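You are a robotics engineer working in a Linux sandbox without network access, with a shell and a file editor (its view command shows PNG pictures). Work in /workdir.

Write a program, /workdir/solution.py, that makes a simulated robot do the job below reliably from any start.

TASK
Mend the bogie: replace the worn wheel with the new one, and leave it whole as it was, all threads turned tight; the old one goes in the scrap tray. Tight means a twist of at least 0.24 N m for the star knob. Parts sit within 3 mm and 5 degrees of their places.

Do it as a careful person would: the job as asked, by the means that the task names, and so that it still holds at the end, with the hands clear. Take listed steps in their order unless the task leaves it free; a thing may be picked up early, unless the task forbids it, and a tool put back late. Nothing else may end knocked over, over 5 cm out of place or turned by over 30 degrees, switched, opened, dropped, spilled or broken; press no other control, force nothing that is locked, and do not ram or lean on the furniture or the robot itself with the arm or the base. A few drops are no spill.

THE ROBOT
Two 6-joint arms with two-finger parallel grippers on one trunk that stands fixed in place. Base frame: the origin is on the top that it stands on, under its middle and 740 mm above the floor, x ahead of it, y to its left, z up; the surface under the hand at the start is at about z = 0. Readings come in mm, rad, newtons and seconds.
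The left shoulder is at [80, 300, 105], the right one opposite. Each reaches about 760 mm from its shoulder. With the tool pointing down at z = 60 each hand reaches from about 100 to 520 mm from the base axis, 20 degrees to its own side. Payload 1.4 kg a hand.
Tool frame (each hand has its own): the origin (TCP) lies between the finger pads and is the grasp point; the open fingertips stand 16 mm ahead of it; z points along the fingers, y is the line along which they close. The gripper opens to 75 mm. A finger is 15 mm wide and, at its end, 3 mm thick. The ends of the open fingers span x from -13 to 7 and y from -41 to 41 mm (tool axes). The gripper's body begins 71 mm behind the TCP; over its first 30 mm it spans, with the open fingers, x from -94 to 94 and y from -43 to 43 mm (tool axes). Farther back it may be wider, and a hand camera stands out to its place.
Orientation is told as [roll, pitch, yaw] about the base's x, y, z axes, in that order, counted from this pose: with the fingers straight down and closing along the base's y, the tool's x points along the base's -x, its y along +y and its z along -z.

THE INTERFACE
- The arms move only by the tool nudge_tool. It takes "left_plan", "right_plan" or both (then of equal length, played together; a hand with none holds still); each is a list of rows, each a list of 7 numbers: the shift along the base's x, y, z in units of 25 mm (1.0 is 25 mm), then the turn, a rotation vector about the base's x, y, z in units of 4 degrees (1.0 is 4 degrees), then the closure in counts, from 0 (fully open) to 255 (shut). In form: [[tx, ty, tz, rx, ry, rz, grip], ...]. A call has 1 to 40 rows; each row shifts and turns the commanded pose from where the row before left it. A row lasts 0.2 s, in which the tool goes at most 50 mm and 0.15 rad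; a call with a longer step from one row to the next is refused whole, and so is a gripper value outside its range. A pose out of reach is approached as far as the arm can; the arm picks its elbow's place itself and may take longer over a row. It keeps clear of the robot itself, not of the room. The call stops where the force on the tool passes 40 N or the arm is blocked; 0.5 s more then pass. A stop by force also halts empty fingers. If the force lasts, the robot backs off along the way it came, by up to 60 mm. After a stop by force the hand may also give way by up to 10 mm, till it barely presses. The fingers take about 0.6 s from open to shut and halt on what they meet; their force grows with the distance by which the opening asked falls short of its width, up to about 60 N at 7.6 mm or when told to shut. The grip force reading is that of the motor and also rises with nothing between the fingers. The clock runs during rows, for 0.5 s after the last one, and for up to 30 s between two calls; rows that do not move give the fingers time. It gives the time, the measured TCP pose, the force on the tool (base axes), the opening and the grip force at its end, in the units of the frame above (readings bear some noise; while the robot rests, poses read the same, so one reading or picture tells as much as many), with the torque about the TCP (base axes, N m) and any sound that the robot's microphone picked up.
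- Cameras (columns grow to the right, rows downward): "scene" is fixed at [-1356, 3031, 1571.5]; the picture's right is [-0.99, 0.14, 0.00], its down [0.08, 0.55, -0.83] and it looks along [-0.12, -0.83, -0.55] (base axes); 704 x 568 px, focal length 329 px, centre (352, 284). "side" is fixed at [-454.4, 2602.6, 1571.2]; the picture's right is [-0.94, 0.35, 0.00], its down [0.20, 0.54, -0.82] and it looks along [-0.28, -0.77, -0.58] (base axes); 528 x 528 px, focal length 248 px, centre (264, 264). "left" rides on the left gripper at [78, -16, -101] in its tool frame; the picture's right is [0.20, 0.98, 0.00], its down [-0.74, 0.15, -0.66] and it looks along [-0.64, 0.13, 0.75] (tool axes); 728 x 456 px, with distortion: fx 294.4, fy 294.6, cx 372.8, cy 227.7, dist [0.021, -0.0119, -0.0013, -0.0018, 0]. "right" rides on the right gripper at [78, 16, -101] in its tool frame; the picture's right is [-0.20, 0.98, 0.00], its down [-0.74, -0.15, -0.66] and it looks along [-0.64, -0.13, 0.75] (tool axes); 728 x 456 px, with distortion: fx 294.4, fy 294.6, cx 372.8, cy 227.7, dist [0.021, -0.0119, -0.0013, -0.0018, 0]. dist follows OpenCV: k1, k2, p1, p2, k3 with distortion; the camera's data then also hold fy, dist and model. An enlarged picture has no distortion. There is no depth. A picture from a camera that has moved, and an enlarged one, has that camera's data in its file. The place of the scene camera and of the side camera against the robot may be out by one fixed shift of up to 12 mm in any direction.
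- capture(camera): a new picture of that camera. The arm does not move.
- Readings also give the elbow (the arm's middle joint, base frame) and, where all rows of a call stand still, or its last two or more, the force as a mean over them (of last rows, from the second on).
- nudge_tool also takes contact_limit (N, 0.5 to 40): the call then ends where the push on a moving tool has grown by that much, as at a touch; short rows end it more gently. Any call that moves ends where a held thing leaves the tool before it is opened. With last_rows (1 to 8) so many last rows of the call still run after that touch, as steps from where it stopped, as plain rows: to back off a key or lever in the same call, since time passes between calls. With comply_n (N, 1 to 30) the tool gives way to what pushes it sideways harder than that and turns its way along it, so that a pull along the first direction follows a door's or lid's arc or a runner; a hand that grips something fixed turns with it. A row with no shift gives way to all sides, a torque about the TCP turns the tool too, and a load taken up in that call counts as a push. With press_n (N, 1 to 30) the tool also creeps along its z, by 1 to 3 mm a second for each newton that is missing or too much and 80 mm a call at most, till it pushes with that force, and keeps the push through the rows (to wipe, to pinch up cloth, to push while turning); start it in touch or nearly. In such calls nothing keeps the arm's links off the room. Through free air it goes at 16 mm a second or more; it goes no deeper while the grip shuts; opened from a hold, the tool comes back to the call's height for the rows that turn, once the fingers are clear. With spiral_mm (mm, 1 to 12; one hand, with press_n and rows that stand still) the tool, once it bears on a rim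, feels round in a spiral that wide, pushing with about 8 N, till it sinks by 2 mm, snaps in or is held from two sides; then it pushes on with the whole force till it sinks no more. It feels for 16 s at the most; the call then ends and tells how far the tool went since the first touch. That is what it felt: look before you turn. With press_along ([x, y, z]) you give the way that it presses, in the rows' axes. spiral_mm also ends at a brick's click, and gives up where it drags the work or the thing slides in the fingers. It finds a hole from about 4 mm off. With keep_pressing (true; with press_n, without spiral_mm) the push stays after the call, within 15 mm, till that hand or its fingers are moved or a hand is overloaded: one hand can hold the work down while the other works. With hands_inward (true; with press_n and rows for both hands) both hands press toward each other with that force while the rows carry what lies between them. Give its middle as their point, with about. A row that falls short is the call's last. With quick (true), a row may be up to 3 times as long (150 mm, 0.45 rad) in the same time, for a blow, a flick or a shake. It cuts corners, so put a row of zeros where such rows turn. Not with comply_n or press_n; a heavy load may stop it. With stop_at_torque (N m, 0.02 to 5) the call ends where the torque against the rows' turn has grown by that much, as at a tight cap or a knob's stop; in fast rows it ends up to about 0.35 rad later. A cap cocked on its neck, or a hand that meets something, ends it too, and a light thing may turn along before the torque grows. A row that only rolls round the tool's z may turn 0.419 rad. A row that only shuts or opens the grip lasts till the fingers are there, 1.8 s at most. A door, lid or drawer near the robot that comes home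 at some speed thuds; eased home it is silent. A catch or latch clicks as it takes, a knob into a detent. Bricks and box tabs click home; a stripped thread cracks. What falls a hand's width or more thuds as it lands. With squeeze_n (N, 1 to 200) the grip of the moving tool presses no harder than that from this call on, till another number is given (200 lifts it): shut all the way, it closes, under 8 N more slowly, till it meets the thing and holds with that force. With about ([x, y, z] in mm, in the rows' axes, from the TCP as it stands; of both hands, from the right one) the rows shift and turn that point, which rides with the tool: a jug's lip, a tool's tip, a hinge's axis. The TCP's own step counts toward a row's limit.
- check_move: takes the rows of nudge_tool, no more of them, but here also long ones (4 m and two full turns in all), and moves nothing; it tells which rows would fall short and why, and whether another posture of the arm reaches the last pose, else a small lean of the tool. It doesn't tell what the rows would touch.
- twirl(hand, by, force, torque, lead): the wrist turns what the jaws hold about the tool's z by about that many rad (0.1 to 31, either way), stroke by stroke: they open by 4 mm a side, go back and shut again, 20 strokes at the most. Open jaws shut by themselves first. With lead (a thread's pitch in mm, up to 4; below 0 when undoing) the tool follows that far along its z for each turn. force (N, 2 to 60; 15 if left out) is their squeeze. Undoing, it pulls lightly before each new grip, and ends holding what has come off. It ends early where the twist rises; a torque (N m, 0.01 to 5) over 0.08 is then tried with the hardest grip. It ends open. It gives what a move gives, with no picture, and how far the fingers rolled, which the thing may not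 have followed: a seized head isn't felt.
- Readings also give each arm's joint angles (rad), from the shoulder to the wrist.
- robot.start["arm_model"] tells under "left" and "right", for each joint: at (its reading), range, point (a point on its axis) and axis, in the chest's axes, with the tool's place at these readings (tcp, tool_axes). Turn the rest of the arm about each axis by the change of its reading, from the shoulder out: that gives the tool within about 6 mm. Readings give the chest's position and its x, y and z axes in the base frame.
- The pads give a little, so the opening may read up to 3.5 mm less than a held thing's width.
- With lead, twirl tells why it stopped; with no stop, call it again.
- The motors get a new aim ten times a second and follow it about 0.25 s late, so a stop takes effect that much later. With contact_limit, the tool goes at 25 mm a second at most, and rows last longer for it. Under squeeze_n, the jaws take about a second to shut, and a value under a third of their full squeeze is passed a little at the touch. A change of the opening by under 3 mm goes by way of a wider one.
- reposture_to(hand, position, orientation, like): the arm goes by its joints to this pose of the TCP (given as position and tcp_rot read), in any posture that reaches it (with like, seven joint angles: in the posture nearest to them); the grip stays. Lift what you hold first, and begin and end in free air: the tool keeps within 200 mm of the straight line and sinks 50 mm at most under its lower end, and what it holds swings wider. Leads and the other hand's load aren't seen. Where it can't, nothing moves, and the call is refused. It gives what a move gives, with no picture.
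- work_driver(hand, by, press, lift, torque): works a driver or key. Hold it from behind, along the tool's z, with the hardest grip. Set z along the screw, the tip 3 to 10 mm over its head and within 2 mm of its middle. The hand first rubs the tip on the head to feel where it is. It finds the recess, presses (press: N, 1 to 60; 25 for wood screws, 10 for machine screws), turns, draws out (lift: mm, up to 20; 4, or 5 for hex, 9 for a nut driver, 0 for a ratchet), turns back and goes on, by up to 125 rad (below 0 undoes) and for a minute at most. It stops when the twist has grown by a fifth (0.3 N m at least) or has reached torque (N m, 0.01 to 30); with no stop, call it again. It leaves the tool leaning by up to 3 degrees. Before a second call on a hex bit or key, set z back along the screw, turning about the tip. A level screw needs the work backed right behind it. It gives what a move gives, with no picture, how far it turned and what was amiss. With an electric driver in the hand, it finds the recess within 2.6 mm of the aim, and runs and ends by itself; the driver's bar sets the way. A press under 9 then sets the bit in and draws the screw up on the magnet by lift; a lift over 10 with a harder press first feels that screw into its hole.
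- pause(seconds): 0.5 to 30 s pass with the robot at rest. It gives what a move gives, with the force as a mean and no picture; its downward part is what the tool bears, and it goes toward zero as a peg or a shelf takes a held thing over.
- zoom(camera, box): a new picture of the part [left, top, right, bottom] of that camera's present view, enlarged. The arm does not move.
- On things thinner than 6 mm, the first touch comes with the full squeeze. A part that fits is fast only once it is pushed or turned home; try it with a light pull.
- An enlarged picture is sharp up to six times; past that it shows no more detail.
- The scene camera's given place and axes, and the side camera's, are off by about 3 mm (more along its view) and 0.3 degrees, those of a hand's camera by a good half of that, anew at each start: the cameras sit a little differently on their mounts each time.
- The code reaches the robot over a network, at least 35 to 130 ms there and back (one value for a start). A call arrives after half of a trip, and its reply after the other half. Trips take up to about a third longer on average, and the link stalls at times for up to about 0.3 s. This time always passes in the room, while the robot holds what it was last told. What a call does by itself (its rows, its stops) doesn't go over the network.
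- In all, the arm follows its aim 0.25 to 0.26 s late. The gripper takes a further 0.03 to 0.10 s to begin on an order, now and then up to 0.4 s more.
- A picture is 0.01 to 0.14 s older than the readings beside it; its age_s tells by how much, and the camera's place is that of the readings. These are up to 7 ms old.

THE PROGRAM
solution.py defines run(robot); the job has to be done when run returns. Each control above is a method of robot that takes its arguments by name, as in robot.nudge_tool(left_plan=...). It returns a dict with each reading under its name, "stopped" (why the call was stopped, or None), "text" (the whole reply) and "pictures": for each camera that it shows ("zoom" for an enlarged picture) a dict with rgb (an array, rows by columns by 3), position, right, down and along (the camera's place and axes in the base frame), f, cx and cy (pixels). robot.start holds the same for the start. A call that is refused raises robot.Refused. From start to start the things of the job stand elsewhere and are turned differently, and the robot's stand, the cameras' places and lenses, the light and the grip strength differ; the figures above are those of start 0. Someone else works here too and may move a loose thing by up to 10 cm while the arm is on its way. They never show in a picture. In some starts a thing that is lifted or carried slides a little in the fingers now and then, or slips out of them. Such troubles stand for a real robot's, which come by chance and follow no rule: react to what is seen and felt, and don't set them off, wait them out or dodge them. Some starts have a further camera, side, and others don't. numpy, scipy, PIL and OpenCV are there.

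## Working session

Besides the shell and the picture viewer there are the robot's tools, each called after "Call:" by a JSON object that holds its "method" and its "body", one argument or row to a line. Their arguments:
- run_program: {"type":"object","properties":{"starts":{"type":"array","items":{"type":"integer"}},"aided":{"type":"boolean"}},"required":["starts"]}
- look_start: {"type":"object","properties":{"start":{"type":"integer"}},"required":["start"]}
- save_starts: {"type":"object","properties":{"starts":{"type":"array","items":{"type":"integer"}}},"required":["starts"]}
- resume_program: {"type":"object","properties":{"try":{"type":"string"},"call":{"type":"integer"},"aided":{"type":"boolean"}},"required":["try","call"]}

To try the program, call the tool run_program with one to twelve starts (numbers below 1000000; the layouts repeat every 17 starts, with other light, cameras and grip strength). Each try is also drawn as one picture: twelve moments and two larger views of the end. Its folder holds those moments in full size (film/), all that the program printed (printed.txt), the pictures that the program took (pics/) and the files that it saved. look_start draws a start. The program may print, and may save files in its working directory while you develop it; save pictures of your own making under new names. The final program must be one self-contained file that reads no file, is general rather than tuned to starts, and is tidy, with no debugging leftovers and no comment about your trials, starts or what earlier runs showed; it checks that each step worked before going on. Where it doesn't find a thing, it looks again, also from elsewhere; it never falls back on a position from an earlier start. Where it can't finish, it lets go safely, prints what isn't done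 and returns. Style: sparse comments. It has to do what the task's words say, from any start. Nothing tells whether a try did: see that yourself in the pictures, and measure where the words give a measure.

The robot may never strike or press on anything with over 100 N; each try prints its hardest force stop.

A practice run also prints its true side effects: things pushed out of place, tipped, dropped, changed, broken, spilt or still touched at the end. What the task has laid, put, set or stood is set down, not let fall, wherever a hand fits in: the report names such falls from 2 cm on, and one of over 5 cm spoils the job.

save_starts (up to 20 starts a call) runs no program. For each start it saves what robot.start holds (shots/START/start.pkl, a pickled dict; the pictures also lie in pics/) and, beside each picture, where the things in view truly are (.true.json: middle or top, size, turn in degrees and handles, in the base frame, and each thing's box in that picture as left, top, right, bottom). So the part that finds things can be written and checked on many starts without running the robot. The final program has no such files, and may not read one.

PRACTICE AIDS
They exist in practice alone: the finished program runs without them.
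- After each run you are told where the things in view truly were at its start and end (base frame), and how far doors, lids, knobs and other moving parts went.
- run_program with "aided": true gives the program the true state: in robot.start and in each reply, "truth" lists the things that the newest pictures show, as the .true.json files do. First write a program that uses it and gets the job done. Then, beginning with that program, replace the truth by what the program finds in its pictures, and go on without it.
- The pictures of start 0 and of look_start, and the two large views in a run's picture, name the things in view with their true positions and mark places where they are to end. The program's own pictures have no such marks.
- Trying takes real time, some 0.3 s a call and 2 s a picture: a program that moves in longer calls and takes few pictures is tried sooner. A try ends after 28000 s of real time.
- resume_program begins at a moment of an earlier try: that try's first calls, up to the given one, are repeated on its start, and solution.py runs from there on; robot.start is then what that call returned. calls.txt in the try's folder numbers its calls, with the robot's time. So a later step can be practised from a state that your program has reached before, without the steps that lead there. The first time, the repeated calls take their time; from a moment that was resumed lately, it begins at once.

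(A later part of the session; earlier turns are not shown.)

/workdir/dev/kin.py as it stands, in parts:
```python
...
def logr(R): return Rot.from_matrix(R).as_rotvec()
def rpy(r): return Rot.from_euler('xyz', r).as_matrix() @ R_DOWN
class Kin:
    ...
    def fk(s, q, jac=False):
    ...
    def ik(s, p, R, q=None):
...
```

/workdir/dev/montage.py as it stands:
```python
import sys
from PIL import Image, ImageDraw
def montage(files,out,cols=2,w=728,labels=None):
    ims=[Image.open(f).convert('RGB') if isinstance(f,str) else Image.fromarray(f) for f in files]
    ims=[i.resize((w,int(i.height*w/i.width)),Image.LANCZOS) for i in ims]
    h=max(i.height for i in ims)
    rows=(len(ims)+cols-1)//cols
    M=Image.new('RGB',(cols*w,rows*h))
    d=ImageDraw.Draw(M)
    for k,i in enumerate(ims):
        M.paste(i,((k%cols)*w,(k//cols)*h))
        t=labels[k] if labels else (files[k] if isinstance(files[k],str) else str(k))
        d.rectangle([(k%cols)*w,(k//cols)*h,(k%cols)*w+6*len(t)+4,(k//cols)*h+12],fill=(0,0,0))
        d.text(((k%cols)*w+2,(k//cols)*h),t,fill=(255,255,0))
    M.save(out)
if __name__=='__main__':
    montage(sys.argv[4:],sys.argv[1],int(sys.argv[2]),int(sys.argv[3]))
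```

View /workdir/runs/002_start0/film.png

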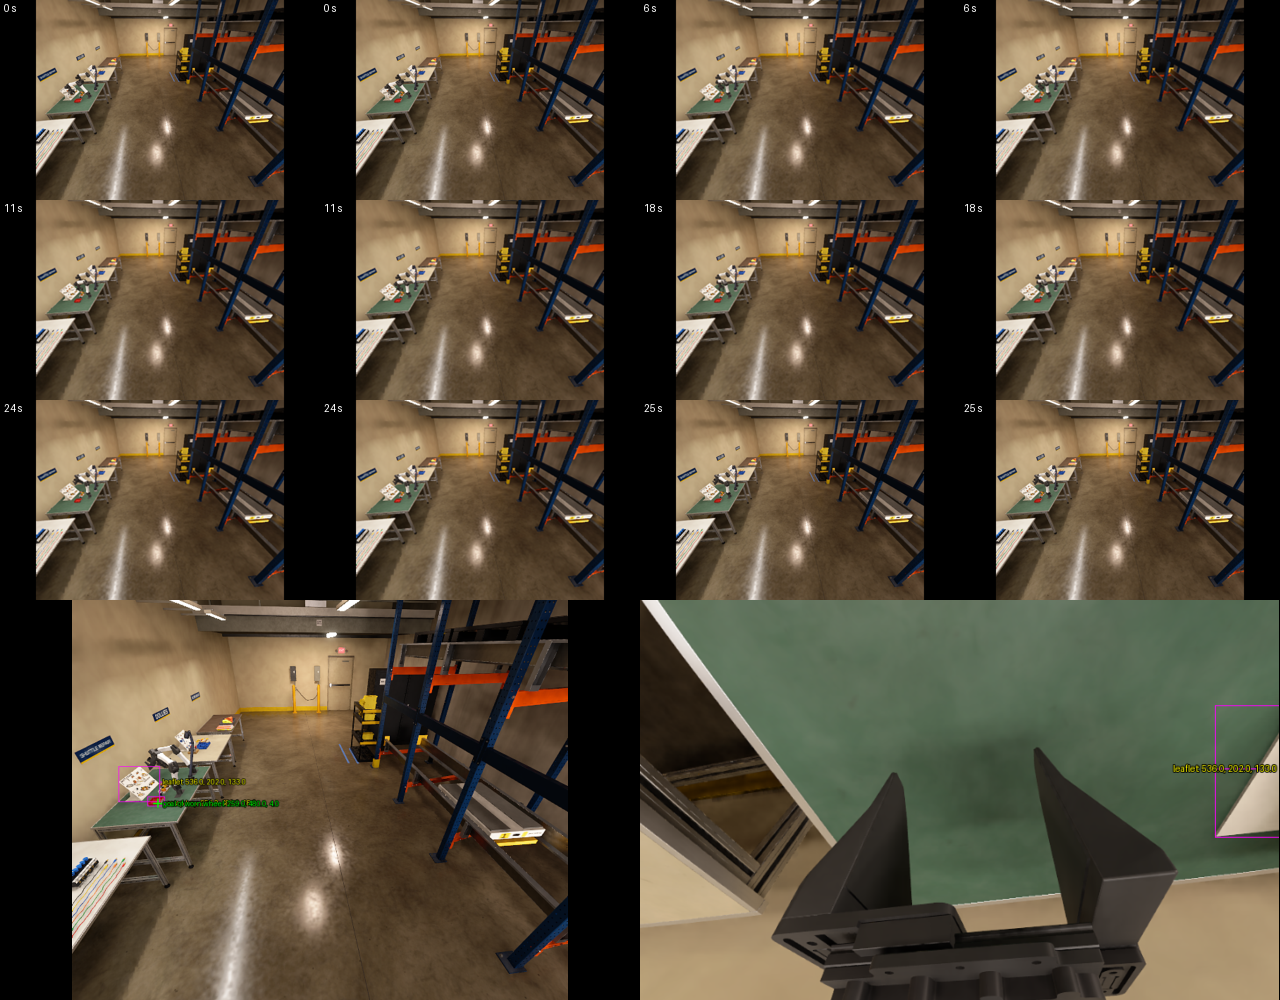

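```bash
cd /workdir; P=runs/002_start0/pics; python3 - <<'E'
import sys; sys.path.insert(0,'dev')
from montage import montage
import numpy as np
from PIL import Image
P='runs/002_start0/pics/'
fs=['003_left','004_zoom','010_left','014_left','019_left','020_zoom','024_left','025_zoom']
montage([np.array(Image.open(P+f+'.png').convert('RGB'))[::-1,::-1].copy() for f in fs],'pics/a.png',2,728,fs)
E
```

```text
(no output)
```

View /workdir/pics/a.png

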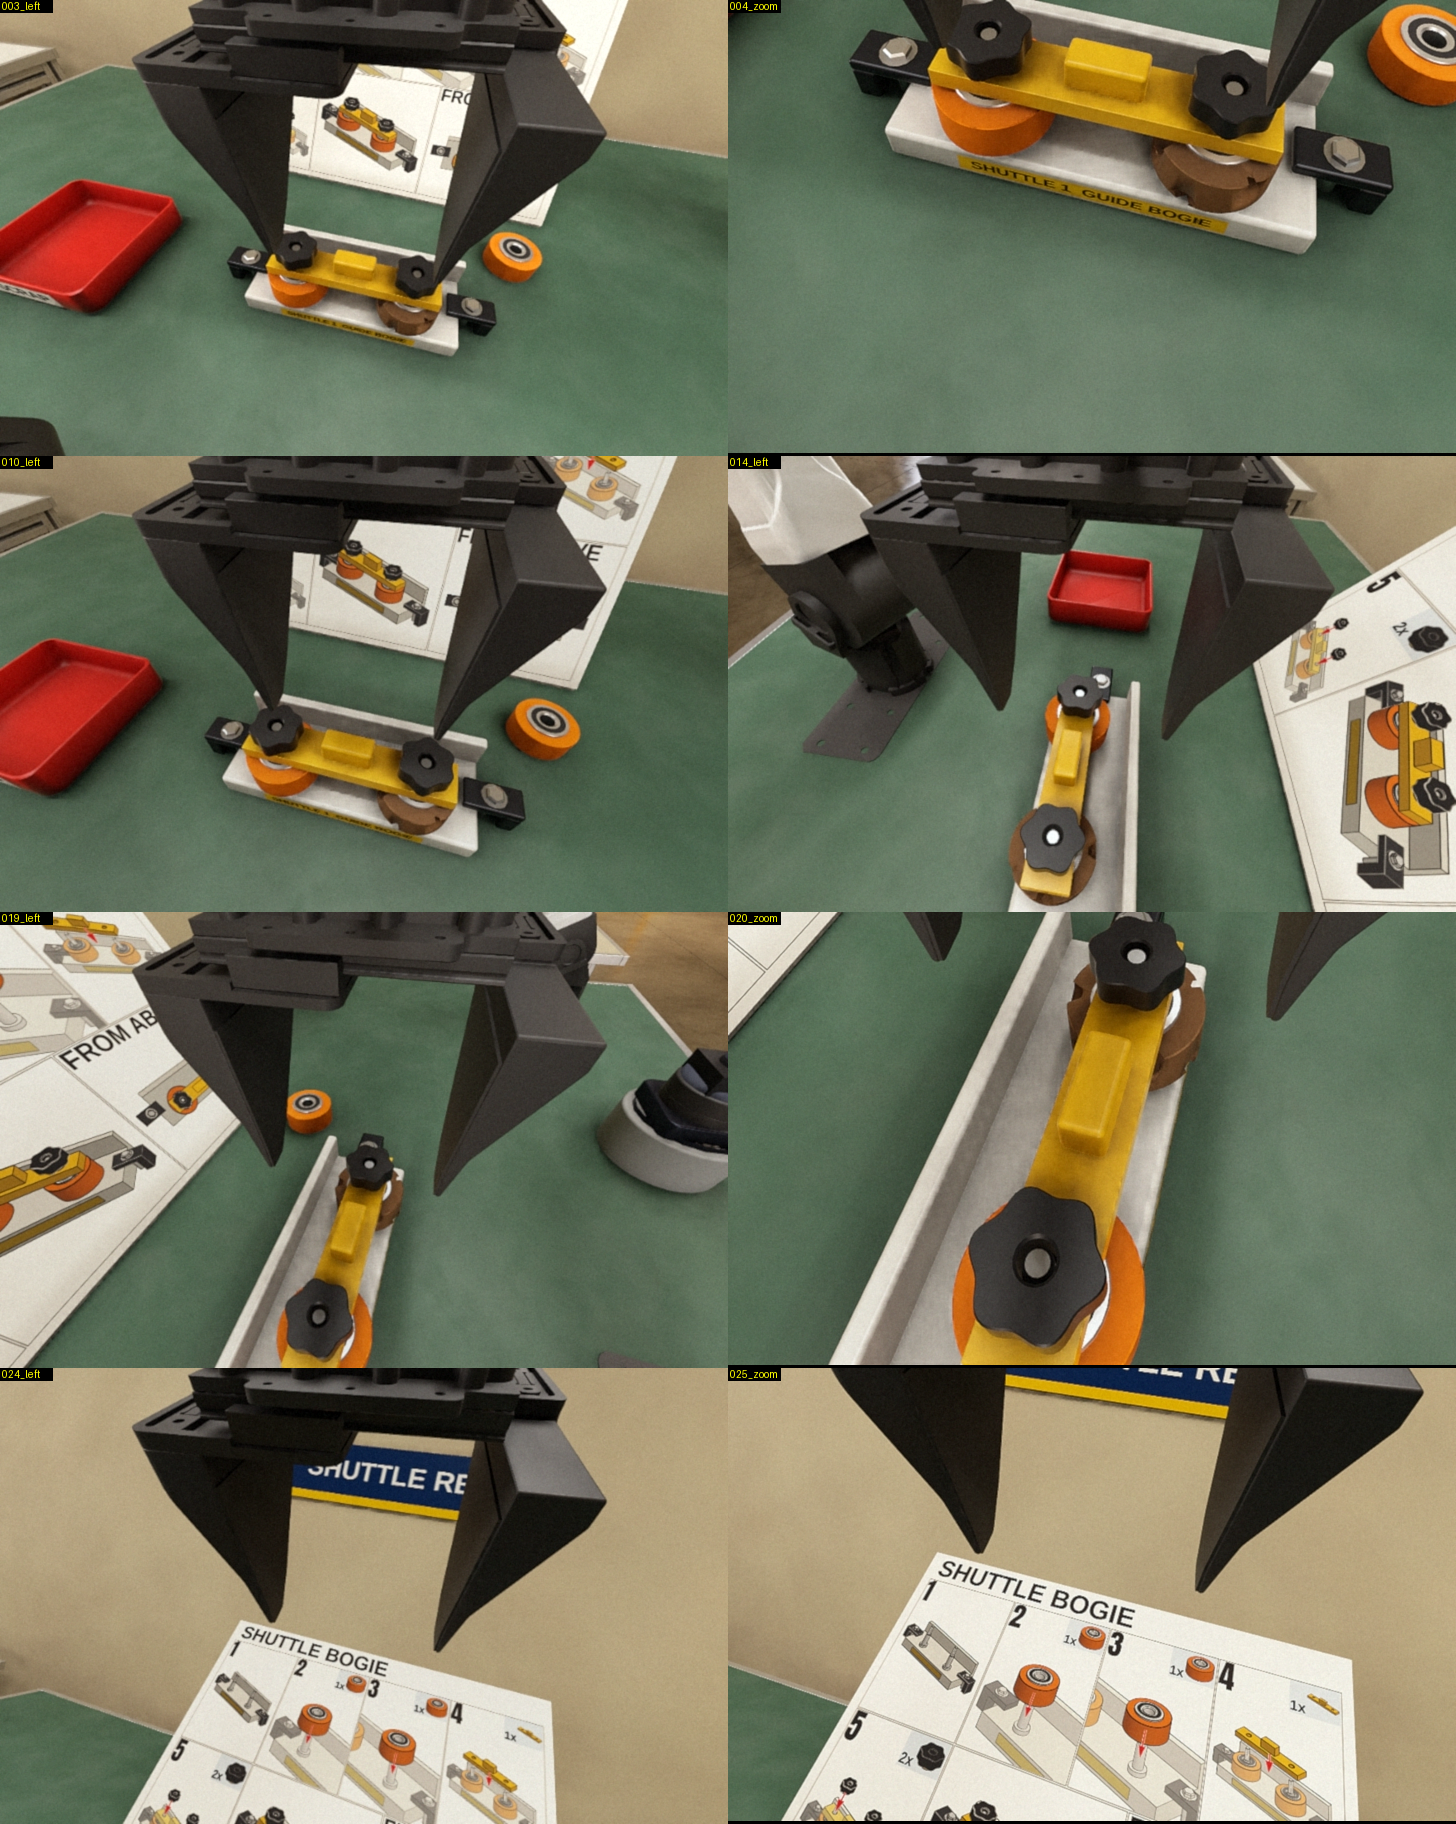

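```bash
cd /workdir; cat > dev/xlib.py <<'E'
import time, os, pickle
np.set_printoptions(precision=3,suppress=True,linewidth=170)
def brief(r,h='left'):
    return f"t={r['clock']} p={r[h+'_position']} r={r[h+'_tcp_rot']} F={r[h+'_ft_force']} T={r[h+'_ft_torque']} w={r[h+'_width']} g={r[h+'_gripper_force']} stop={r['stopped']}"
LOG=[]
class X:
    def __init__(s,robot,h='left'):
        s.robot=robot; s.h=h; s.r=robot.start; s.K=Kin(robot.start,h)
        s.cp=np.array(s.r[h+'_position']); s.cR=rpy(s.r[h+'_tcp_rot']); s.g=0
    def go(s,p,e,g=None,**kw):
        if g is not None: s.g=g
        p=np.array(p,float); R=rpy(e) if np.ndim(e)==1 else e
        d=p-s.cp; w=logr(R@s.cR.T)
        n=int(max(1,np.ceil(np.linalg.norm(d)/25),np.ceil(np.linalg.norm(w)/0.12)))
        row=list(d/n/25)+list(np.degrees(w/n)/4)+[s.g]
        s.r=s.robot.nudge_tool(**{s.h+'_plan':[[float(x) for x in row]]*n+[[0,0,0,0,0,0,s.g]]*kw.pop('rest',1)},**kw)
        s.cp,s.cR=p,R
        LOG.append(('go',s.h,p,R,s.r))
    def q(s): return np.array(s.r[s.h+'_joint angles'])[[0,1,3,4,5,6]]
    def cap(s):
        c=s.robot.capture(camera=s.h); LOG.append(('cap',s.h,s.r,c)); return c
    def zoom(s,box):
        c=s.robot.zoom(camera=s.h,box=box); LOG.append(('zoom',s.h,s.r,c,box)); return c
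def save(): pickle.dump(LOG,open('log.pkl','wb'))
E
cat > dev/x2.py <<'E'
def run(robot):
    L=X(robot)
    L.go([300,290,150],[0,0,0])
    L.go([259,200,140],[0,0,0])
    q0,_=L.K.ik(L.cp,L.cR)
    st=np.array([.006,.006,.006,.012,.012,.015])
    k=0
    for d in [1]*7+[-1]*14+[1]*14+[-1]*7:
        k+=d
        L.go(*L.K.fk(q0+k*st))
    def views():
        L.cap(); L.zoom([190,0,554,228]); L.zoom([190,100,554,328])
    L.go([200,330,140],[0,0,0])
    for g in (0,80,150,205,255):
        L.go(L.cp,L.cR,g,rest=4); L.cap(); L.zoom([250,130,490,280])
    L.go(L.cp,L.cR,0)
    for p,e in [([290,200,125],[0,0,0]),([290,150,110],[0,0,0]),([290,250,110],[0,0,0]),([270,200,115],[0,-.6,0]),([230,200,110],[0,-.9,0]),
                ([290,230,130],[0,0,.8]),([259,250,130],[0,0,1.5]),([259,190,125],[.6,0,1.5]),([259,200,140],[0,0,0]),([290,170,130],[0,0,-.8]),
                ([259,150,130],[0,0,-1.57]),([259,210,125],[-.6,0,-1.57]),([230,160,130],[0,0,-2.3])]:
        L.go(p,e); views()
    save()
E
cat dev/kin.py dev/xlib.py dev/x2.py > solution.py
```

```text
(no output)
```

Call:
{"method": "run_program", "body": {
  "starts": [0],
  "aided": true
}}

```text
start 0: the program ran to its end; ended at 95 s after 113 calls; force stops 0; side effects: none; picture: runs/003_start0/film.png
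truly, at the start (base frame, mm): scrap tray top [259.0, 480.0, 4.0], turned -90.0 degrees; leaflet middle [536.0, 202.0, 133.0], turned -93.0 degrees; scrap tray middle [259.0, 480.0, 18.0], turned -90.0 degrees
truly, at the end (base frame, mm): wheel middle [358.0, 46.0, 13.0], turned 29.0 degrees; wheel guard middle [259.0, 200.0, 65.0], turned -90.0 degrees; star knob middle [259.0, 152.0, 70.0], turned -90.0 degrees; worn wheel middle [259.0, 152.0, 38.0], turned -90.0 degrees; scrap tray top [259.0, 480.0, 4.0], turned -90.0 degrees; leaflet middle [536.0, 202.0, 133.0], turned -93.0 degrees; scrap tray middle [259.0, 480.0, 18.0], turned -90.0 degrees
```

Call:
{"method": "save_starts", "body": {
  "starts": [19,21,29,31]
}}

```text
shots/19: start.pkl, pics/000_scene.true.json, pics/000_right.true.json, pics/000_left.true.json, pics/000_side.true.json
shots/21: start.pkl, pics/000_scene.true.json, pics/000_right.true.json, pics/000_left.true.json, pics/000_side.true.json
shots/29: start.pkl, pics/000_scene.true.json, pics/000_right.true.json, pics/000_left.true.json, pics/000_side.true.json
shots/31: start.pkl, pics/000_scene.true.json, pics/000_right.true.json, pics/000_left.true.json, pics/000_side.true.json
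```

```bash
cd /workdir; python3 -c "
import json,glob,pickle
for s in (19,21,29,31):
    seen=set()
    for f in glob.glob(f'shots/{s}/pics/*.true.json'):
        for t in json.load(open(f))['things']:
            if 'centre' in t: seen.add((t['name'],tuple(t['centre']),t['yaw']))
    d=pickle.load(open(f'shots/{s}/start.pkl','rb'))
    print(s,sorted(seen),list(d['pictures']),d['pictures']['left']['f'])
"
python3 -c "import matplotlib" 2>&1
cat > dev/t2.py <<'E'
import pickle,sys; sys.path.insert(0,'dev')
from kin import *
np.set_printoptions(precision=1,suppress=True,linewidth=160)
d=pickle.load(open('shots/0/start.pkl','rb'))
K=Kin(d,'left')
LOG=pickle.load(open('runs/003_start0/log.pkl','rb'))
for e in LOG:
    if e[0]=='go':
        r=e[4]; q=np.array(r['left_joint angles'])[[0,1,3,4,5,6]]
        qc,err=K.ik(e[2],e[3],q)
        p,R=K.fk(q)
        print((qc-q)*1000,'|',q*1000,round(err,1),p-r['left_position'])
E
python3 dev/t2.py
```

```text
19 [('leaflet', (427.0, -123.0, 133.0), -171.0), ('scrap tray', (680.0, 91.0, 18.0), -180.0), ('star knob', (448.0, 91.0, 70.0), -180.0), ('wheel', (448.0, 91.0, 38.0), 180.0), ('wheel guard', (400.0, 91.0, 65.0), -180.0), ('worn wheel', (352.0, 91.0, 38.0), 180.0)] ['scene', 'right', 'left', 'side'] 294.4
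21 [('leaflet', (638.0, 241.0, 133.0), -83.0), ('scrap tray', (309.0, 430.0, 18.0), -90.0), ('wheel', (430.0, 199.0, 13.0), 34.0)] ['scene', 'right', 'left', 'side'] 294.4
29 [('leaflet', (583.0, 262.0, 133.0), -90.0), ('scrap tray', (309.0, 430.0, 18.0), -90.0), ('wheel', (418.0, -126.0, 13.0), -4.0)] ['scene', 'right', 'left', 'side'] 294.4
31 [('leaflet', (577.0, 147.0, 133.0), -74.0), ('scrap tray', (309.0, 530.0, 18.0), -90.0), ('star knob', (309.0, 298.0, 70.0), -90.0), ('wheel', (309.0, 298.0, 38.0), -90.0), ('wheel guard', (309.0, 250.0, 65.0), -90.0)] ['scene', 'right', 'left', 'side'] 294.4
Traceback (most recent call last):
  File "<string>", line 1, in <module>
    import matplotlib
ModuleNotFoundError: No module named 'matplotlib'
[ 15.1 -12.   16.2   9.4  11.9  15. ] | [  21.   61. 1660. 1407. 1559.   21.] 0.0 [-0.3  0.2 -0.1]
[  7.2 -20.3  19.8 -17.   11.9  23.2] | [ 384.  -14. 1780. 1393. 1559.  368.] 0.0 [-0.4  0.4  0.3]
[  8.2 -14.3  21.8  -5.    9.9  17.2] | [ 389.  -14. 1784. 1393. 1573.  389.] 0.0 [0.1 0.5 0.3]
[  7.2 -10.3  24.8   5.   13.9  16.2] | [ 396.  -12. 1787. 1395. 1581.  405.] 0.0 [-0.3  0.2 -0.4]
[ 9.2 -4.3 21.8 12.  13.9 14.2] | [ 400.  -12. 1796. 1400. 1593.  422.] 0.0 [-0.2  0.3 -0.4]
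[ 7.2  1.7 17.8 14.  12.9 18.2] | [ 408.  -12. 1806. 1410. 1606.  433.] 0.0 [0.2 0.3 0.1]
[ 7.2  7.7 14.8 14.  14.9 14.2] | [ 414.  -12. 1815. 1422. 1616.  452.] 0.0 [-0.1  0.2 -0.1]
[ 5.2 13.7  9.8 17.  12.9 15.2] | [ 422.  -12. 1826. 1431. 1630.  466.] 0.0 [ 0.   0.6 -0.1]
[ 5.2 12.7 15.8 11.  10.9 16.2] | [ 428.   -5. 1826. 1449. 1644.  480.] 0.0 [-0.3  0.2  0.3]
[ 3.2  4.7  8.8  1.1  0.9 -0.8] | [ 424.   -3. 1827. 1447. 1642.  482.] 0.0 [-0.   0.4  0. ]
[ -0.7  -1.3   2.8 -11.  -10.  -13.8] | [ 422.   -3. 1827. 1447. 1641.  480.] 0.0 [-0.2  0.5  0.1]
[ -6.8  -7.3  -3.2 -18.  -18.1 -16.8] | [ 422.   -3. 1827. 1442. 1637.  468.] 0.0 [0.3 0.4 0. ]
[ -4.8 -13.3  -9.2 -17.  -13.1 -10.8] | [ 414.   -3. 1827. 1429. 1620.  447.] 0.0 [ 0.2  0.3 -0. ]
[ -6.8 -10.3 -15.2 -14.  -16.1 -14.8] | [ 410.  -12. 1827. 1414. 1611.  436.] 0.0 [-0.1  0.2  0.2]
[ -5.8 -16.3 -21.2 -13.  -10.1 -10.8] | [ 403.  -12. 1827. 1401. 1593.  417.] 0.0 [-0.1 -0.2 -0.1]
[ -9.8 -13.3 -15.2 -17.  -16.1 -18.8] | [ 401.  -21. 1815. 1393. 1587.  410.] 0.0 [ 0.2  0.5 -0.2]
[ -1.8  -9.3 -21.2 -18.  -12.1  -9.8] | [ 387.  -31. 1815. 1382. 1571.  386.] 0.0 [-0.   0.3  0.1]
[ -7.8 -13.3 -15.2 -22.  -15.1 -13.8] | [ 387.  -33. 1803. 1374. 1562.  375.] 0.0 [-0.   0.3  0.3]
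[ -5.8 -14.3 -12.2 -21.  -11.1 -11.8] | [ 379.  -38. 1794. 1361. 1546.  358.] 0.0 [ 0.4  0.2 -0.1]
[ -9.8 -14.3 -16.2 -25.  -15.1 -14.8] | [ 377.  -44. 1792. 1353. 1538.  346.] 0.0 [0.1 0.7 0.1]
[-10.8 -12.3 -15.2 -19.  -14.1 -13.8] | [ 372.  -52. 1785. 1335. 1525.  330.] 0.0 [ 0.1 -0.3 -0.1]
[ -9.8 -16.3 -13.2 -22.  -16.1 -14.8] | [ 365.  -54. 1777. 1326. 1515.  316.] 0.0 [0.2 0.2 0.2]
[ -8.8 -17.3 -14.2 -22.  -17.1 -15.8] | [ 358.  -59. 1772. 1314. 1504.  302.] 0.0 [0.1 0.3 0. ]
[ -2.8  -9.3  -8.2 -10.   -5.1  -0.8] | [ 358.  -61. 1772. 1314. 1504.  302.] 0.0 [-0.   0.3  0.1]
[ 1.2 -5.3 -2.2  2.   4.9 12.1] | [ 360.  -59. 1772. 1314. 1506.  304.] 0.0 [ 0.   0.1 -0.4]
[ 4.2  0.7  3.8 12.  11.9 19.2] | [ 363.  -59. 1772. 1316. 1511.  312.] 0.0 [-0.2  0.4 -0.4]
[ 5.2  6.7  9.8 17.   9.9 13.2] | [ 368.  -59. 1772. 1323. 1525.  333.] 0.0 [ 0.1  0.5 -0.4]
[ 5.2 11.7 15.8 12.   8.9 14.2] | [ 374.  -58. 1772. 1340. 1538.  347.] 0.0 [-0.3 -0.2  0.2]
[ 8.2 15.7 11.8 15.   6.9 16.2] | [ 377.  -56. 1782. 1349. 1552.  360.] 0.0 [-0.1  0.4  0.1]
[14.2  9.7 14.8 15.  11.9 19.2] | [ 377.  -44. 1785. 1361. 1559.  372.] 0.0 [0.  0.3 0.1]
[13.2  9.7 18.8 11.  11.9 19.2] | [ 384.  -38. 1787. 1377. 1571.  387.] 0.0 [-0.   0.4 -0.2]
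[16.2 12.7 13.8 12.  11.9 25.2] | [ 387.  -35. 1798. 1388. 1583.  396.] 0.0 [-0.4  0.5 -0.3]
[13.2 14.7 11.8 14.  13.9 21.2] | [ 396.  -31. 1806. 1398. 1593.  415.] 0.0 [ 0.1  0.4 -0. ]
[10.2 13.7 10.8 16.  12.9 22.2] | [ 405.  -24. 1813. 1408. 1606.  429.] 0.0 [ 0.1  0.1 -0.2]
[ 9.2 14.7 12.8 10.   9.9 17.2] | [ 412.  -19. 1817. 1426. 1621.  449.] 0.0 [-0.2  0.1 -0.1]
[12.2 17.7  6.8 13.   8.9 20.2] | [ 415.  -16. 1829. 1435. 1634.  461.] 0.0 [-0.3  0.7  0.1]
[11.2 10.7 12.8 10.  10.9 21.2] | [ 422.   -3. 1829. 1450. 1644.  475.] 0.0 [ 0.   0.2 -0.2]
[ 3.2  4.7  6.8 -0.9 -1.1  3.2] | [ 424.   -3. 1829. 1449. 1644.  478.] 0.0 [-0.2  0.4  0. ]
[  0.3  -1.3   0.8  -9.  -11.  -11.8] | [ 421.   -3. 1829. 1445. 1642.  478.] 0.0 [ 0.5 -0.  -0.2]
[ -3.8  -5.3  -7.2 -12.  -11.1 -12.8] | [ 419.   -5. 1831. 1436. 1630.  464.] 0.0 [-0.3  0.6 -0.2]
[ -5.8 -11.3 -11.2 -21.  -14.1 -10.8] | [ 415.   -5. 1829. 1433. 1621.  447.] 0.0 [0.1 0.5 0.1]
[ -3.8 -12.3 -17.2 -17.  -12.1 -13.8] | [ 407.  -10. 1829. 1417. 1607.  435.] 0.0 [ 0.1 -0.   0.4]
[ -3.8 -11.3 -23.2 -13.  -12.1 -10.8] | [ 401.  -17. 1829. 1401. 1595.  417.] 0.0 [-0.1 -0.2  0. ]
[ -6.8 -17.3 -22.2 -13.  -12.1  -9.8] | [ 398.  -17. 1822. 1389. 1583.  401.] 0.0 [ 0.1  0.1 -0.1]
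[ -5.2  -9.9  11.8  16.7 -12.1 -15.3] | [-155. -316. 2025. 1414. 1583. -145.] 0.0 [ 0.2  0.3 -0.3]
[ -5.2  -9.9  11.8  15.7 -10.1  -8.3] | [-155. -316. 2025. 1415. 1581. -152.] 0.0 [ 0.1  0.1 -0.2]
[ 0.8 -4.9 10.8 16.7 -9.1 -1.3] | [-161. -321. 2026. 1414. 1580. -159.] 0.0 [0.1 0.4 0. ]
[ 0.8 -6.9 10.8 16.7 -9.1 -1.3] | [-161. -319. 2026. 1414. 1580. -159.] 0.0 [ 0.2  0.3 -0.1]
[ 0.7 -6.9  8.6 15.9 -9.1 -1.3] | [-161. -319. 2028. 1415. 1580. -159.] 0.0 [-0.1  0.4 -0.4]
[ -1.2  -6.9   8.7  13.8 -10.1  -3.2] | [-159. -319. 2028. 1417. 1581. -157.] 0.0 [-0.5  0.3 -0.2]
[ -3.2  -6.9   8.6  13.8 -10.1  -3.2] | [-157. -319. 2028. 1417. 1581. -157.] 0.0 [-0.2  0.2 -0.2]
[  3.7  15.3 -28.5  -4.2  -3.2  11.6] | [ 347.   59. 1777. 1323. 1574.  339.] 0.0 [-0.   0.3 -0.1]
[  9.5  14.2 -17.6 -17.   -3.1  19.5] | [ 492.  141. 1735. 1286. 1574.  482.] 0.0 [-0.2  0.4  0.3]
[ -5.6 -18.2  11.  -10.2  -5.1 -20.7] | [ 187.   45. 1847. 1267. 1576.  202.] 0.0 [-0.7 -0.1  0.1]
[ 14.8 -12.3  29.9 -29.2  24.4  24.3] | [ 567. -487. 2262.  859. 1862.  473.] 0.0 [-0.6  0.8 -0.5]
[21.  -6.6 18.8 25.1 31.8 36.5] | [ 960. -813. 2519.  787. 2248.  712.] 0.0 [ 0.2  0.2 -0.2]
[ -6.9  11.5 -21.3  18.4 -17.   20.1] | [ 154.  -44. 1859. 1318. 1588.  927.] 0.0 [-0.3  0.1  0.2]
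[-11.1 -16.1  19.7  12.9 -12.1  17.8] | [  42. -251. 2016. 1360. 1583. 1513.] 0.0 [-0.2  0.2 -0.1]
[ 122.5  360.3 -303.3   25.9  -98.2  108.1] | [ 119.  -58. 1908. 1510. 1573. 1604.] 90.1 [-0.7  0.2 -0.1]
[ 367.2   77.7 -111.2   32.   348.9  351.2] | [  24. -112. 1911. 1344. 1222.   40.] 0.0 [-0.1  0.3 -0.1]
[ 297.6  -70.6   45.4 -152.2  329.9  301.6] | [ 258.  202. 1620. 1497. 1241. -546.] 0.0 [0.3 0.5 0.2]
[ 473.3 -186.   167.5 -177.   315.9 -169.8] | [ 300.  208. 1616. 1513. 1255. -627.] 0.0 [ 0.   0.4 -0.1]
[ 129.5  154.3  -95.6   20.9   76.2 -576.8] | [ 300.  208. 1616. 1515. 1257. -632.] 88.5 [0.1 0.5 0.1]
[ 272.1   79.4  -25.   204.2  263.9 -372. ] | [  616.  -267.  2000.  1150.  1307. -1040.] 0.0 [-0.1  0.4 -0.3]
```

```bash
cd /workdir; cat > dev/show.py <<'E'
import sys,pickle; sys.path.insert(0,'dev')
from montage import montage
import numpy as np
def pics(run):
    LOG=pickle.load(open(f'runs/{run}/log.pkl','rb'))
    return [(e,list(e[3]['pictures'].values())[0]) for e in LOG if e[0] in('cap','zoom')]
if __name__=='__main__':
    P=pics(sys.argv[1]); idx=[int(i) for i in sys.argv[4:]]
    print(len(P))
    montage([P[i][1]['rgb'][::-1,::-1].copy() for i in idx],'pics/a.png',int(sys.argv[2]),int(sys.argv[3]),[str(i) for i in idx])
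E
python3 dev/show.py 003_start0 3 600 0 4 8 1 5 9 11 14 17 20 23 26
```

```text
49
```

View /workdir/pics/a.png

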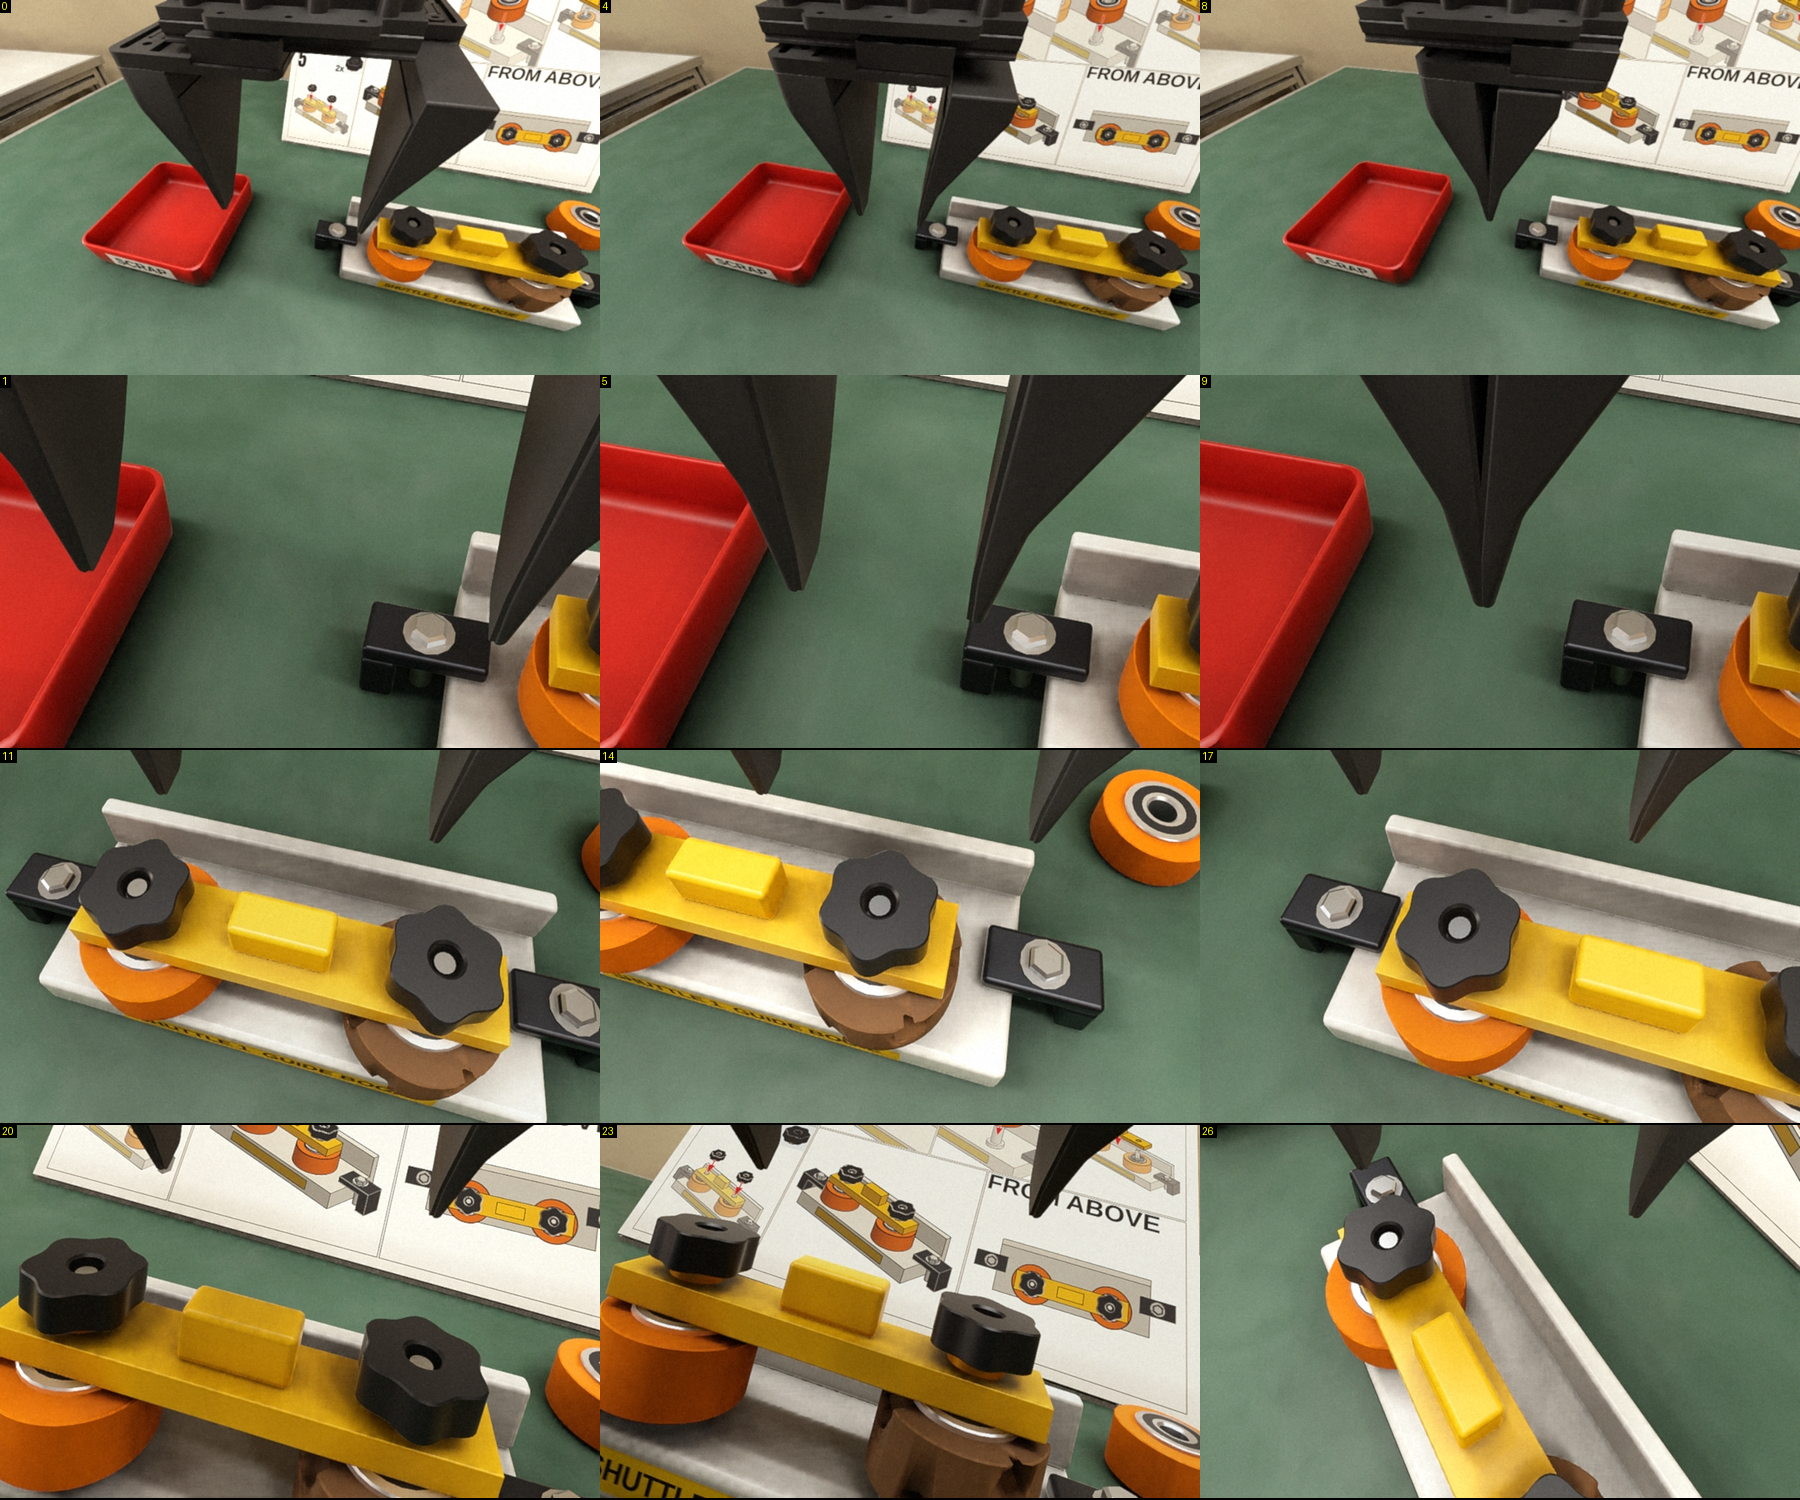

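```bash
cd /workdir; cat > dev/x3.py <<'E'
def run(robot):
    L=X(robot); R=X(robot,'right')
    L.go([300,290,140],[0,0,0])
    L.go([259,120,140],[0,0,0])
    L.go([240,0,40],[0,0,0])
    R.go([280,-260,140],[0,0,0.8])
    for p,e in [([240,-140,80],[0,-.45,1.57])]:
        print(R.K.ik(np.array(p),rpy(e)))
        R.go(p,e)
    R.cap(); R.zoom([240,120,480,270])
    L.go([240,0,40],[0,0,0],255,rest=5)
    R.cap(); R.zoom([240,120,480,270])
    L.go([240,0,40],[0,0,-1.57],150,rest=5)
    R.cap(); R.zoom([240,120,480,270])
    L.go([240,0,40],[0,0,-2.9],150,rest=5)
    R.cap(); R.zoom([240,120,480,270])
    L.go([240,0,100],[0,0,-1.57],0,rest=5)
    R.go([280,-260,140],[0,0,0.8])
    R.go([280,-300,100],[0,0,0])
    L.go([200,-60,60],[0,0,-.5],0,rest=5)
    for A in (L,R):
        for g in (0,80,150,205,255):
            A.go(A.cp,A.cR,g,rest=4); A.cap(); A.zoom([250,130,490,280]); print(brief(A.r,A.h))
    save()
E
cat dev/kin.py dev/xlib.py dev/x3.py > solution.py
python3 - <<'E'
import pickle,sys; sys.path.insert(0,'dev')
from kin import *
d=pickle.load(open('shots/0/start.pkl','rb'))
print(Kin(d,'right').ik(np.array([240,-140,80]),rpy([0,-.45,1.57])))
for p,e in [([240,0,40],[0,0,-2.9]),([240,0,40],[0,0,0]),([200,-60,60],[0,0,-.5])]: print(Kin(d,'left').ik(np.array(p),rpy(e)))
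E
```

```text
(array([ 0.61460632, -0.26280756,  2.23214648,  0.90036873,  1.2077307 ,
       -0.9053151 ]), np.float64(0.00015556053105516488))
(array([ 1.1546833 ,  0.30494615,  1.81426683,  1.02236302,  1.57093587,
       -1.74537733]), np.float64(0.017409139733079525))
(array([0.92972534, 0.43303245, 1.63587236, 1.07265208, 1.57090805,
       0.92965922]), np.float64(0.00031900130543676986))
(array([1.13274235, 0.60347194, 1.29520956, 1.24283838, 1.57090366,
       0.63268068]), np.float64(0.042446794507375415))
```

Call:
{"method": "run_program", "body": {
  "starts": [0],
  "aided": true
}}

```text
start 0: the program ran to its end; ended at 49 s after 50 calls; force stops 0; side effects: none; picture: runs/005_start0/film.png
truly, at the start (base frame, mm): scrap tray top [259.0, 480.0, 4.0], turned -90.0 degrees; leaflet middle [536.0, 202.0, 133.0], turned -93.0 degrees; scrap tray middle [259.0, 480.0, 18.0], turned -90.0 degrees
truly, at the end (base frame, mm): wheel middle [358.0, 46.0, 13.0], turned 29.0 degrees; scrap tray top [259.0, 480.0, 4.0], turned -90.0 degrees; leaflet middle [536.0, 202.0, 133.0], turned -93.0 degrees
(array([ 0.615, -0.263,  2.232,  0.9  ,  1.208, -0.905]), np.float64(0.00015556053105516488))
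t=29.0 p=[232.0, -12.3, 86.5] r=[0.026, -0.005, 1.068] F=[3.2, -2.6, 1.7] T=[0.02, 0.03, -0.11] w=75.0 g=0.0 stop=None
t=31.1 p=[231.7, -12.4, 86.3] r=[0.026, -0.004, 1.068] F=[2.9, -3.6, 0.9] T=[0.05, 0.03, -0.1] w=51.0 g=0.1 stop=None
t=33.3 p=[231.6, -12.3, 86.3] r=[0.026, -0.004, 1.068] F=[2.4, -2.0, 0.6] T=[0.05, 0.02, -0.17] w=31.1 g=0.1 stop=None
t=35.5 p=[231.5, -12.3, 86.3] r=[0.026, -0.004, 1.068] F=[2.9, -2.6, 1.2] T=[0.06, 0.04, -0.13] w=15.1 g=0.2 stop=None
t=37.8 p=[231.4, -12.3, 86.3] r=[0.026, -0.004, 1.068] F=[2.7, -2.2, -0.3] T=[0.03, 0.03, -0.15] w=0.0 g=46.3 stop=None
t=39.8 p=[279.2, -297.6, 105.5] r=[0.009, -0.007, 0.016] F=[-0.3, 1.1, 1.3] T=[0.05, 0.06, 0.04] w=75.0 g=0.0 stop=None
t=42.0 p=[279.1, -297.6, 105.4] r=[0.009, -0.007, 0.014] F=[0.8, 0.2, 1.0] T=[0.04, 0.02, 0.0] w=51.0 g=0.1 stop=None
t=44.2 p=[278.9, -297.6, 105.3] r=[0.009, -0.007, 0.011] F=[0.5, 0.7, 1.4] T=[0.02, 0.09, 0.05] w=31.1 g=0.1 stop=None
t=46.3 p=[278.9, -297.6, 105.1] r=[0.009, -0.005, 0.012] F=[-1.2, -0.2, 0.9] T=[0.02, 0.07, 0.05] w=15.1 g=0.2 stop=None
t=48.5 p=[278.9, -297.5, 105.1] r=[0.009, -0.005, 0.012] F=[-0.4, 0.5, -0.2] T=[0.01, 0.07, 0.04] w=0.0 g=46.2 stop=None
```

```bash
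cd /workdir; python3 - <<'E'
import pickle
for run in ('005','003'):
  LOG=pickle.load(open(f'runs/{run}_start0/log.pkl','rb'))
  G=[e for e in LOG if e[0]=='go']
  for e in (G[:13] if run=='005' else G[-7:]):
        r=e[4];h=e[1]
        ex=[l for l in r['text'].split('\n') if not l.startswith(('left_','right_','chest','clock'))]
        print(h,e[2],r[h+'_position'],r[h+'_tcp_rot'],r[h+'_joint angles'],r['stopped'],ex)
print([k for k in r])
E
python3 dev/show.py 005_start0 2 728 0 2 4 6
```

```text
left [300. 290. 140.] [306.5, 291.6, 140.8] [-0.012, -0.014, -0.002] [0.023, 0.059, 0.0, 1.7, 1.368, 1.56, 0.021] None ["left joints allow a turn about the tool's z of: [2.094, -2.094]"]
left [259. 120. 140.] [259.2, 122.7, 138.1] [-0.01, 0.005, -0.016] [0.625, 0.108, 0.0, 1.66, 1.37, 1.559, 0.611] None ["left joints allow a turn about the tool's z of: [2.793, -1.396]"]
left [240.   0.  40.] [232.9, 8.5, 40.8] [0.011, 0.021, -0.012] [0.927, 0.412, 0.0, 1.667, 1.084, 1.56, 0.915] None ["left joints allow a turn about the tool's z of: [3.142, -1.047]"]
right [ 280. -260.  140.] [282.2, -259.4, 140.1] [0.015, 0.0, 0.773] [0.265, -0.024, 0.0, 1.791, 1.384, 1.559, -0.508] None ["right joints allow a turn about the tool's z of: [2.793, -1.571]"]
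right [ 240. -140.   80.] [240.7, -143.7, 76.8] [0.011, -0.421, 1.538] [0.616, -0.248, 0.0, 2.229, 0.904, 1.232, -0.881] None ["right joints allow a turn about the tool's z of: [3.316, -1.047]"]
left [240.   0.  40.] [234.2, 6.2, 41.5] [0.005, 0.016, -0.009] [0.929, 0.414, 0.0, 1.66, 1.082, 1.562, 0.92] None ["left joints allow a turn about the tool's z of: [0.349, -1.047]"]
left [240.   0.  40.] [237.3, 0.9, 42.0] [-0.011, -0.007, -0.45] [0.969, 0.461, 0.0, 1.587, 1.084, 1.564, 0.518] None ['left hand out of reach, approached as far as the arm can: row 5 (row 5: the arm would meet the other arm; short by 0.0 mm and 0.07 rad)', "left joints allow a turn about the tool's z of: [0.0, -1.571]"]
left [240.   0.  40.] [237.5, 1.1, 42.0] [-0.01, -0.007, -0.459] [0.97, 0.461, 0.0, 1.585, 1.084, 1.564, 0.51] None ['left hand out of reach, approached as far as the arm can: row 1 (row 1: the arm would meet the other arm; short by 0.0 mm and 0.105 rad)', "left joints allow a turn about the tool's z of: [0.0, -1.571]"]
left [240.   0. 100.] [240.5, -5.3, 96.8] [0.0, 0.007, 0.826] [0.911, 0.279, 0.0, 1.618, 1.243, 1.564, 1.737] None ["left joints allow a turn about the tool's z of: [1.222, -0.175]"]
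right [ 280. -260.  140.] [278.9, -256.5, 137.6] [0.008, -0.018, 0.824] [0.284, -0.054, 0.0, 1.826, 1.36, 1.553, -0.538] None ["right joints allow a turn about the tool's z of: [2.793, -1.571]"]
right [ 280. -300.  100.] [279.6, -297.0, 106.9] [0.009, -0.01, 0.022] [0.01, -0.038, 0.0, 1.934, 1.236, 1.562, -0.014] None ["right joints allow a turn about the tool's z of: [2.094, -2.094]"]
left [200. -60.  60.] [231.9, -11.9, 86.5] [0.028, -0.005, 1.068] [0.953, 0.272, 0.0, 1.667, 1.229, 1.564, 2.021] None ['left hand out of reach, approached as far as the arm can: row 3 (row 3: joint 6 at its end (1 is at the shoulder); short by 9.0 mm and 0.105 rad)', "left joints allow a turn about the tool's z of: [4.189, 0.0]"]
left [200. -60.  60.] [232.0, -12.3, 86.5] [0.026, -0.005, 1.068] [0.953, 0.272, 0.0, 1.667, 1.227, 1.564, 2.021] None ["left joints allow a turn about the tool's z of: [4.189, 0.0]"]
left [259. 250. 130.] [266.0, 249.3, 131.6] [-0.018, -0.012, 1.471] [0.042, -0.251, 0.0, 2.016, 1.36, 1.583, 1.513] None ["left joints allow a turn about the tool's z of: [3.84, -0.349]"]
left [259. 190. 125.] [260.0, 232.2, 123.8] [0.218, -0.009, 1.483] [0.119, -0.058, 0.0, 1.908, 1.51, 1.573, 1.604] None ['left hand out of reach, approached as far as the arm can: row 3 (row 3: joint 4 at its end (1 is at the shoulder); short by 7.0 mm and 0.07 rad)', "left joints allow a turn about the tool's z of: [3.665, 0.0]"]
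left [259. 200. 140.] [257.0, 236.7, 140.8] [-0.349, 0.014, 0.014] [0.024, -0.112, 0.0, 1.911, 1.344, 1.222, 0.04] None ["left joints allow a turn about the tool's z of: [2.269, -2.094]"]
left [290. 170. 130.] [289.4, 205.8, 132.3] [-0.373, -0.014, -0.772] [0.258, 0.202, 0.0, 1.62, 1.497, 1.241, -0.546] None ["left joints allow a turn about the tool's z of: [1.396, -2.793]"]
left [259. 150. 130.] [286.2, 201.5, 131.5] [-0.368, -0.023, -0.89] [0.3, 0.208, 0.0, 1.616, 1.513, 1.255, -0.627] None ['left hand out of reach, approached as far as the arm can: row 2 (row 2: joint 4 at its end (1 is at the shoulder); short by 5.0 mm and 0.105 rad)', "left joints allow a turn about the tool's z of: [0.698, -2.618]"]
left [259. 210. 125.] [285.9, 202.0, 131.4] [-0.368, -0.021, -0.897] [0.3, 0.208, 0.0, 1.616, 1.515, 1.257, -0.632] None ['left hand out of reach, approached as far as the arm can: row 1 (row 1: joint 4 at its end (1 is at the shoulder); short by 13.0 mm and 0.122 rad)', "left joints allow a turn about the tool's z of: [0.698, -2.618]"]
left [230. 160. 130.] [254.4, 154.0, 137.6] [0.1, -0.354, -1.709] [0.616, -0.267, 0.0, 2.0, 1.15, 1.307, -1.04] None ["left joints allow a turn about the tool's z of: [0.873, -3.491]"]
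['stopped', 'text', 'clock', 'left_position', 'left_tcp_rot', 'left_ft_force', 'left_ft_torque', 'left_width', 'left_gripper_force', 'left_joint angles', 'left_elbow', 'right_position', 'right_tcp_rot', 'right_ft_force', 'right_ft_torque', 'right_width', 'right_gripper_force', 'right_joint angles', 'right_elbow', "left joints allow a turn about the tool's z of", 'chest position', 'chest axes', 'truth', 'pictures']
28
```

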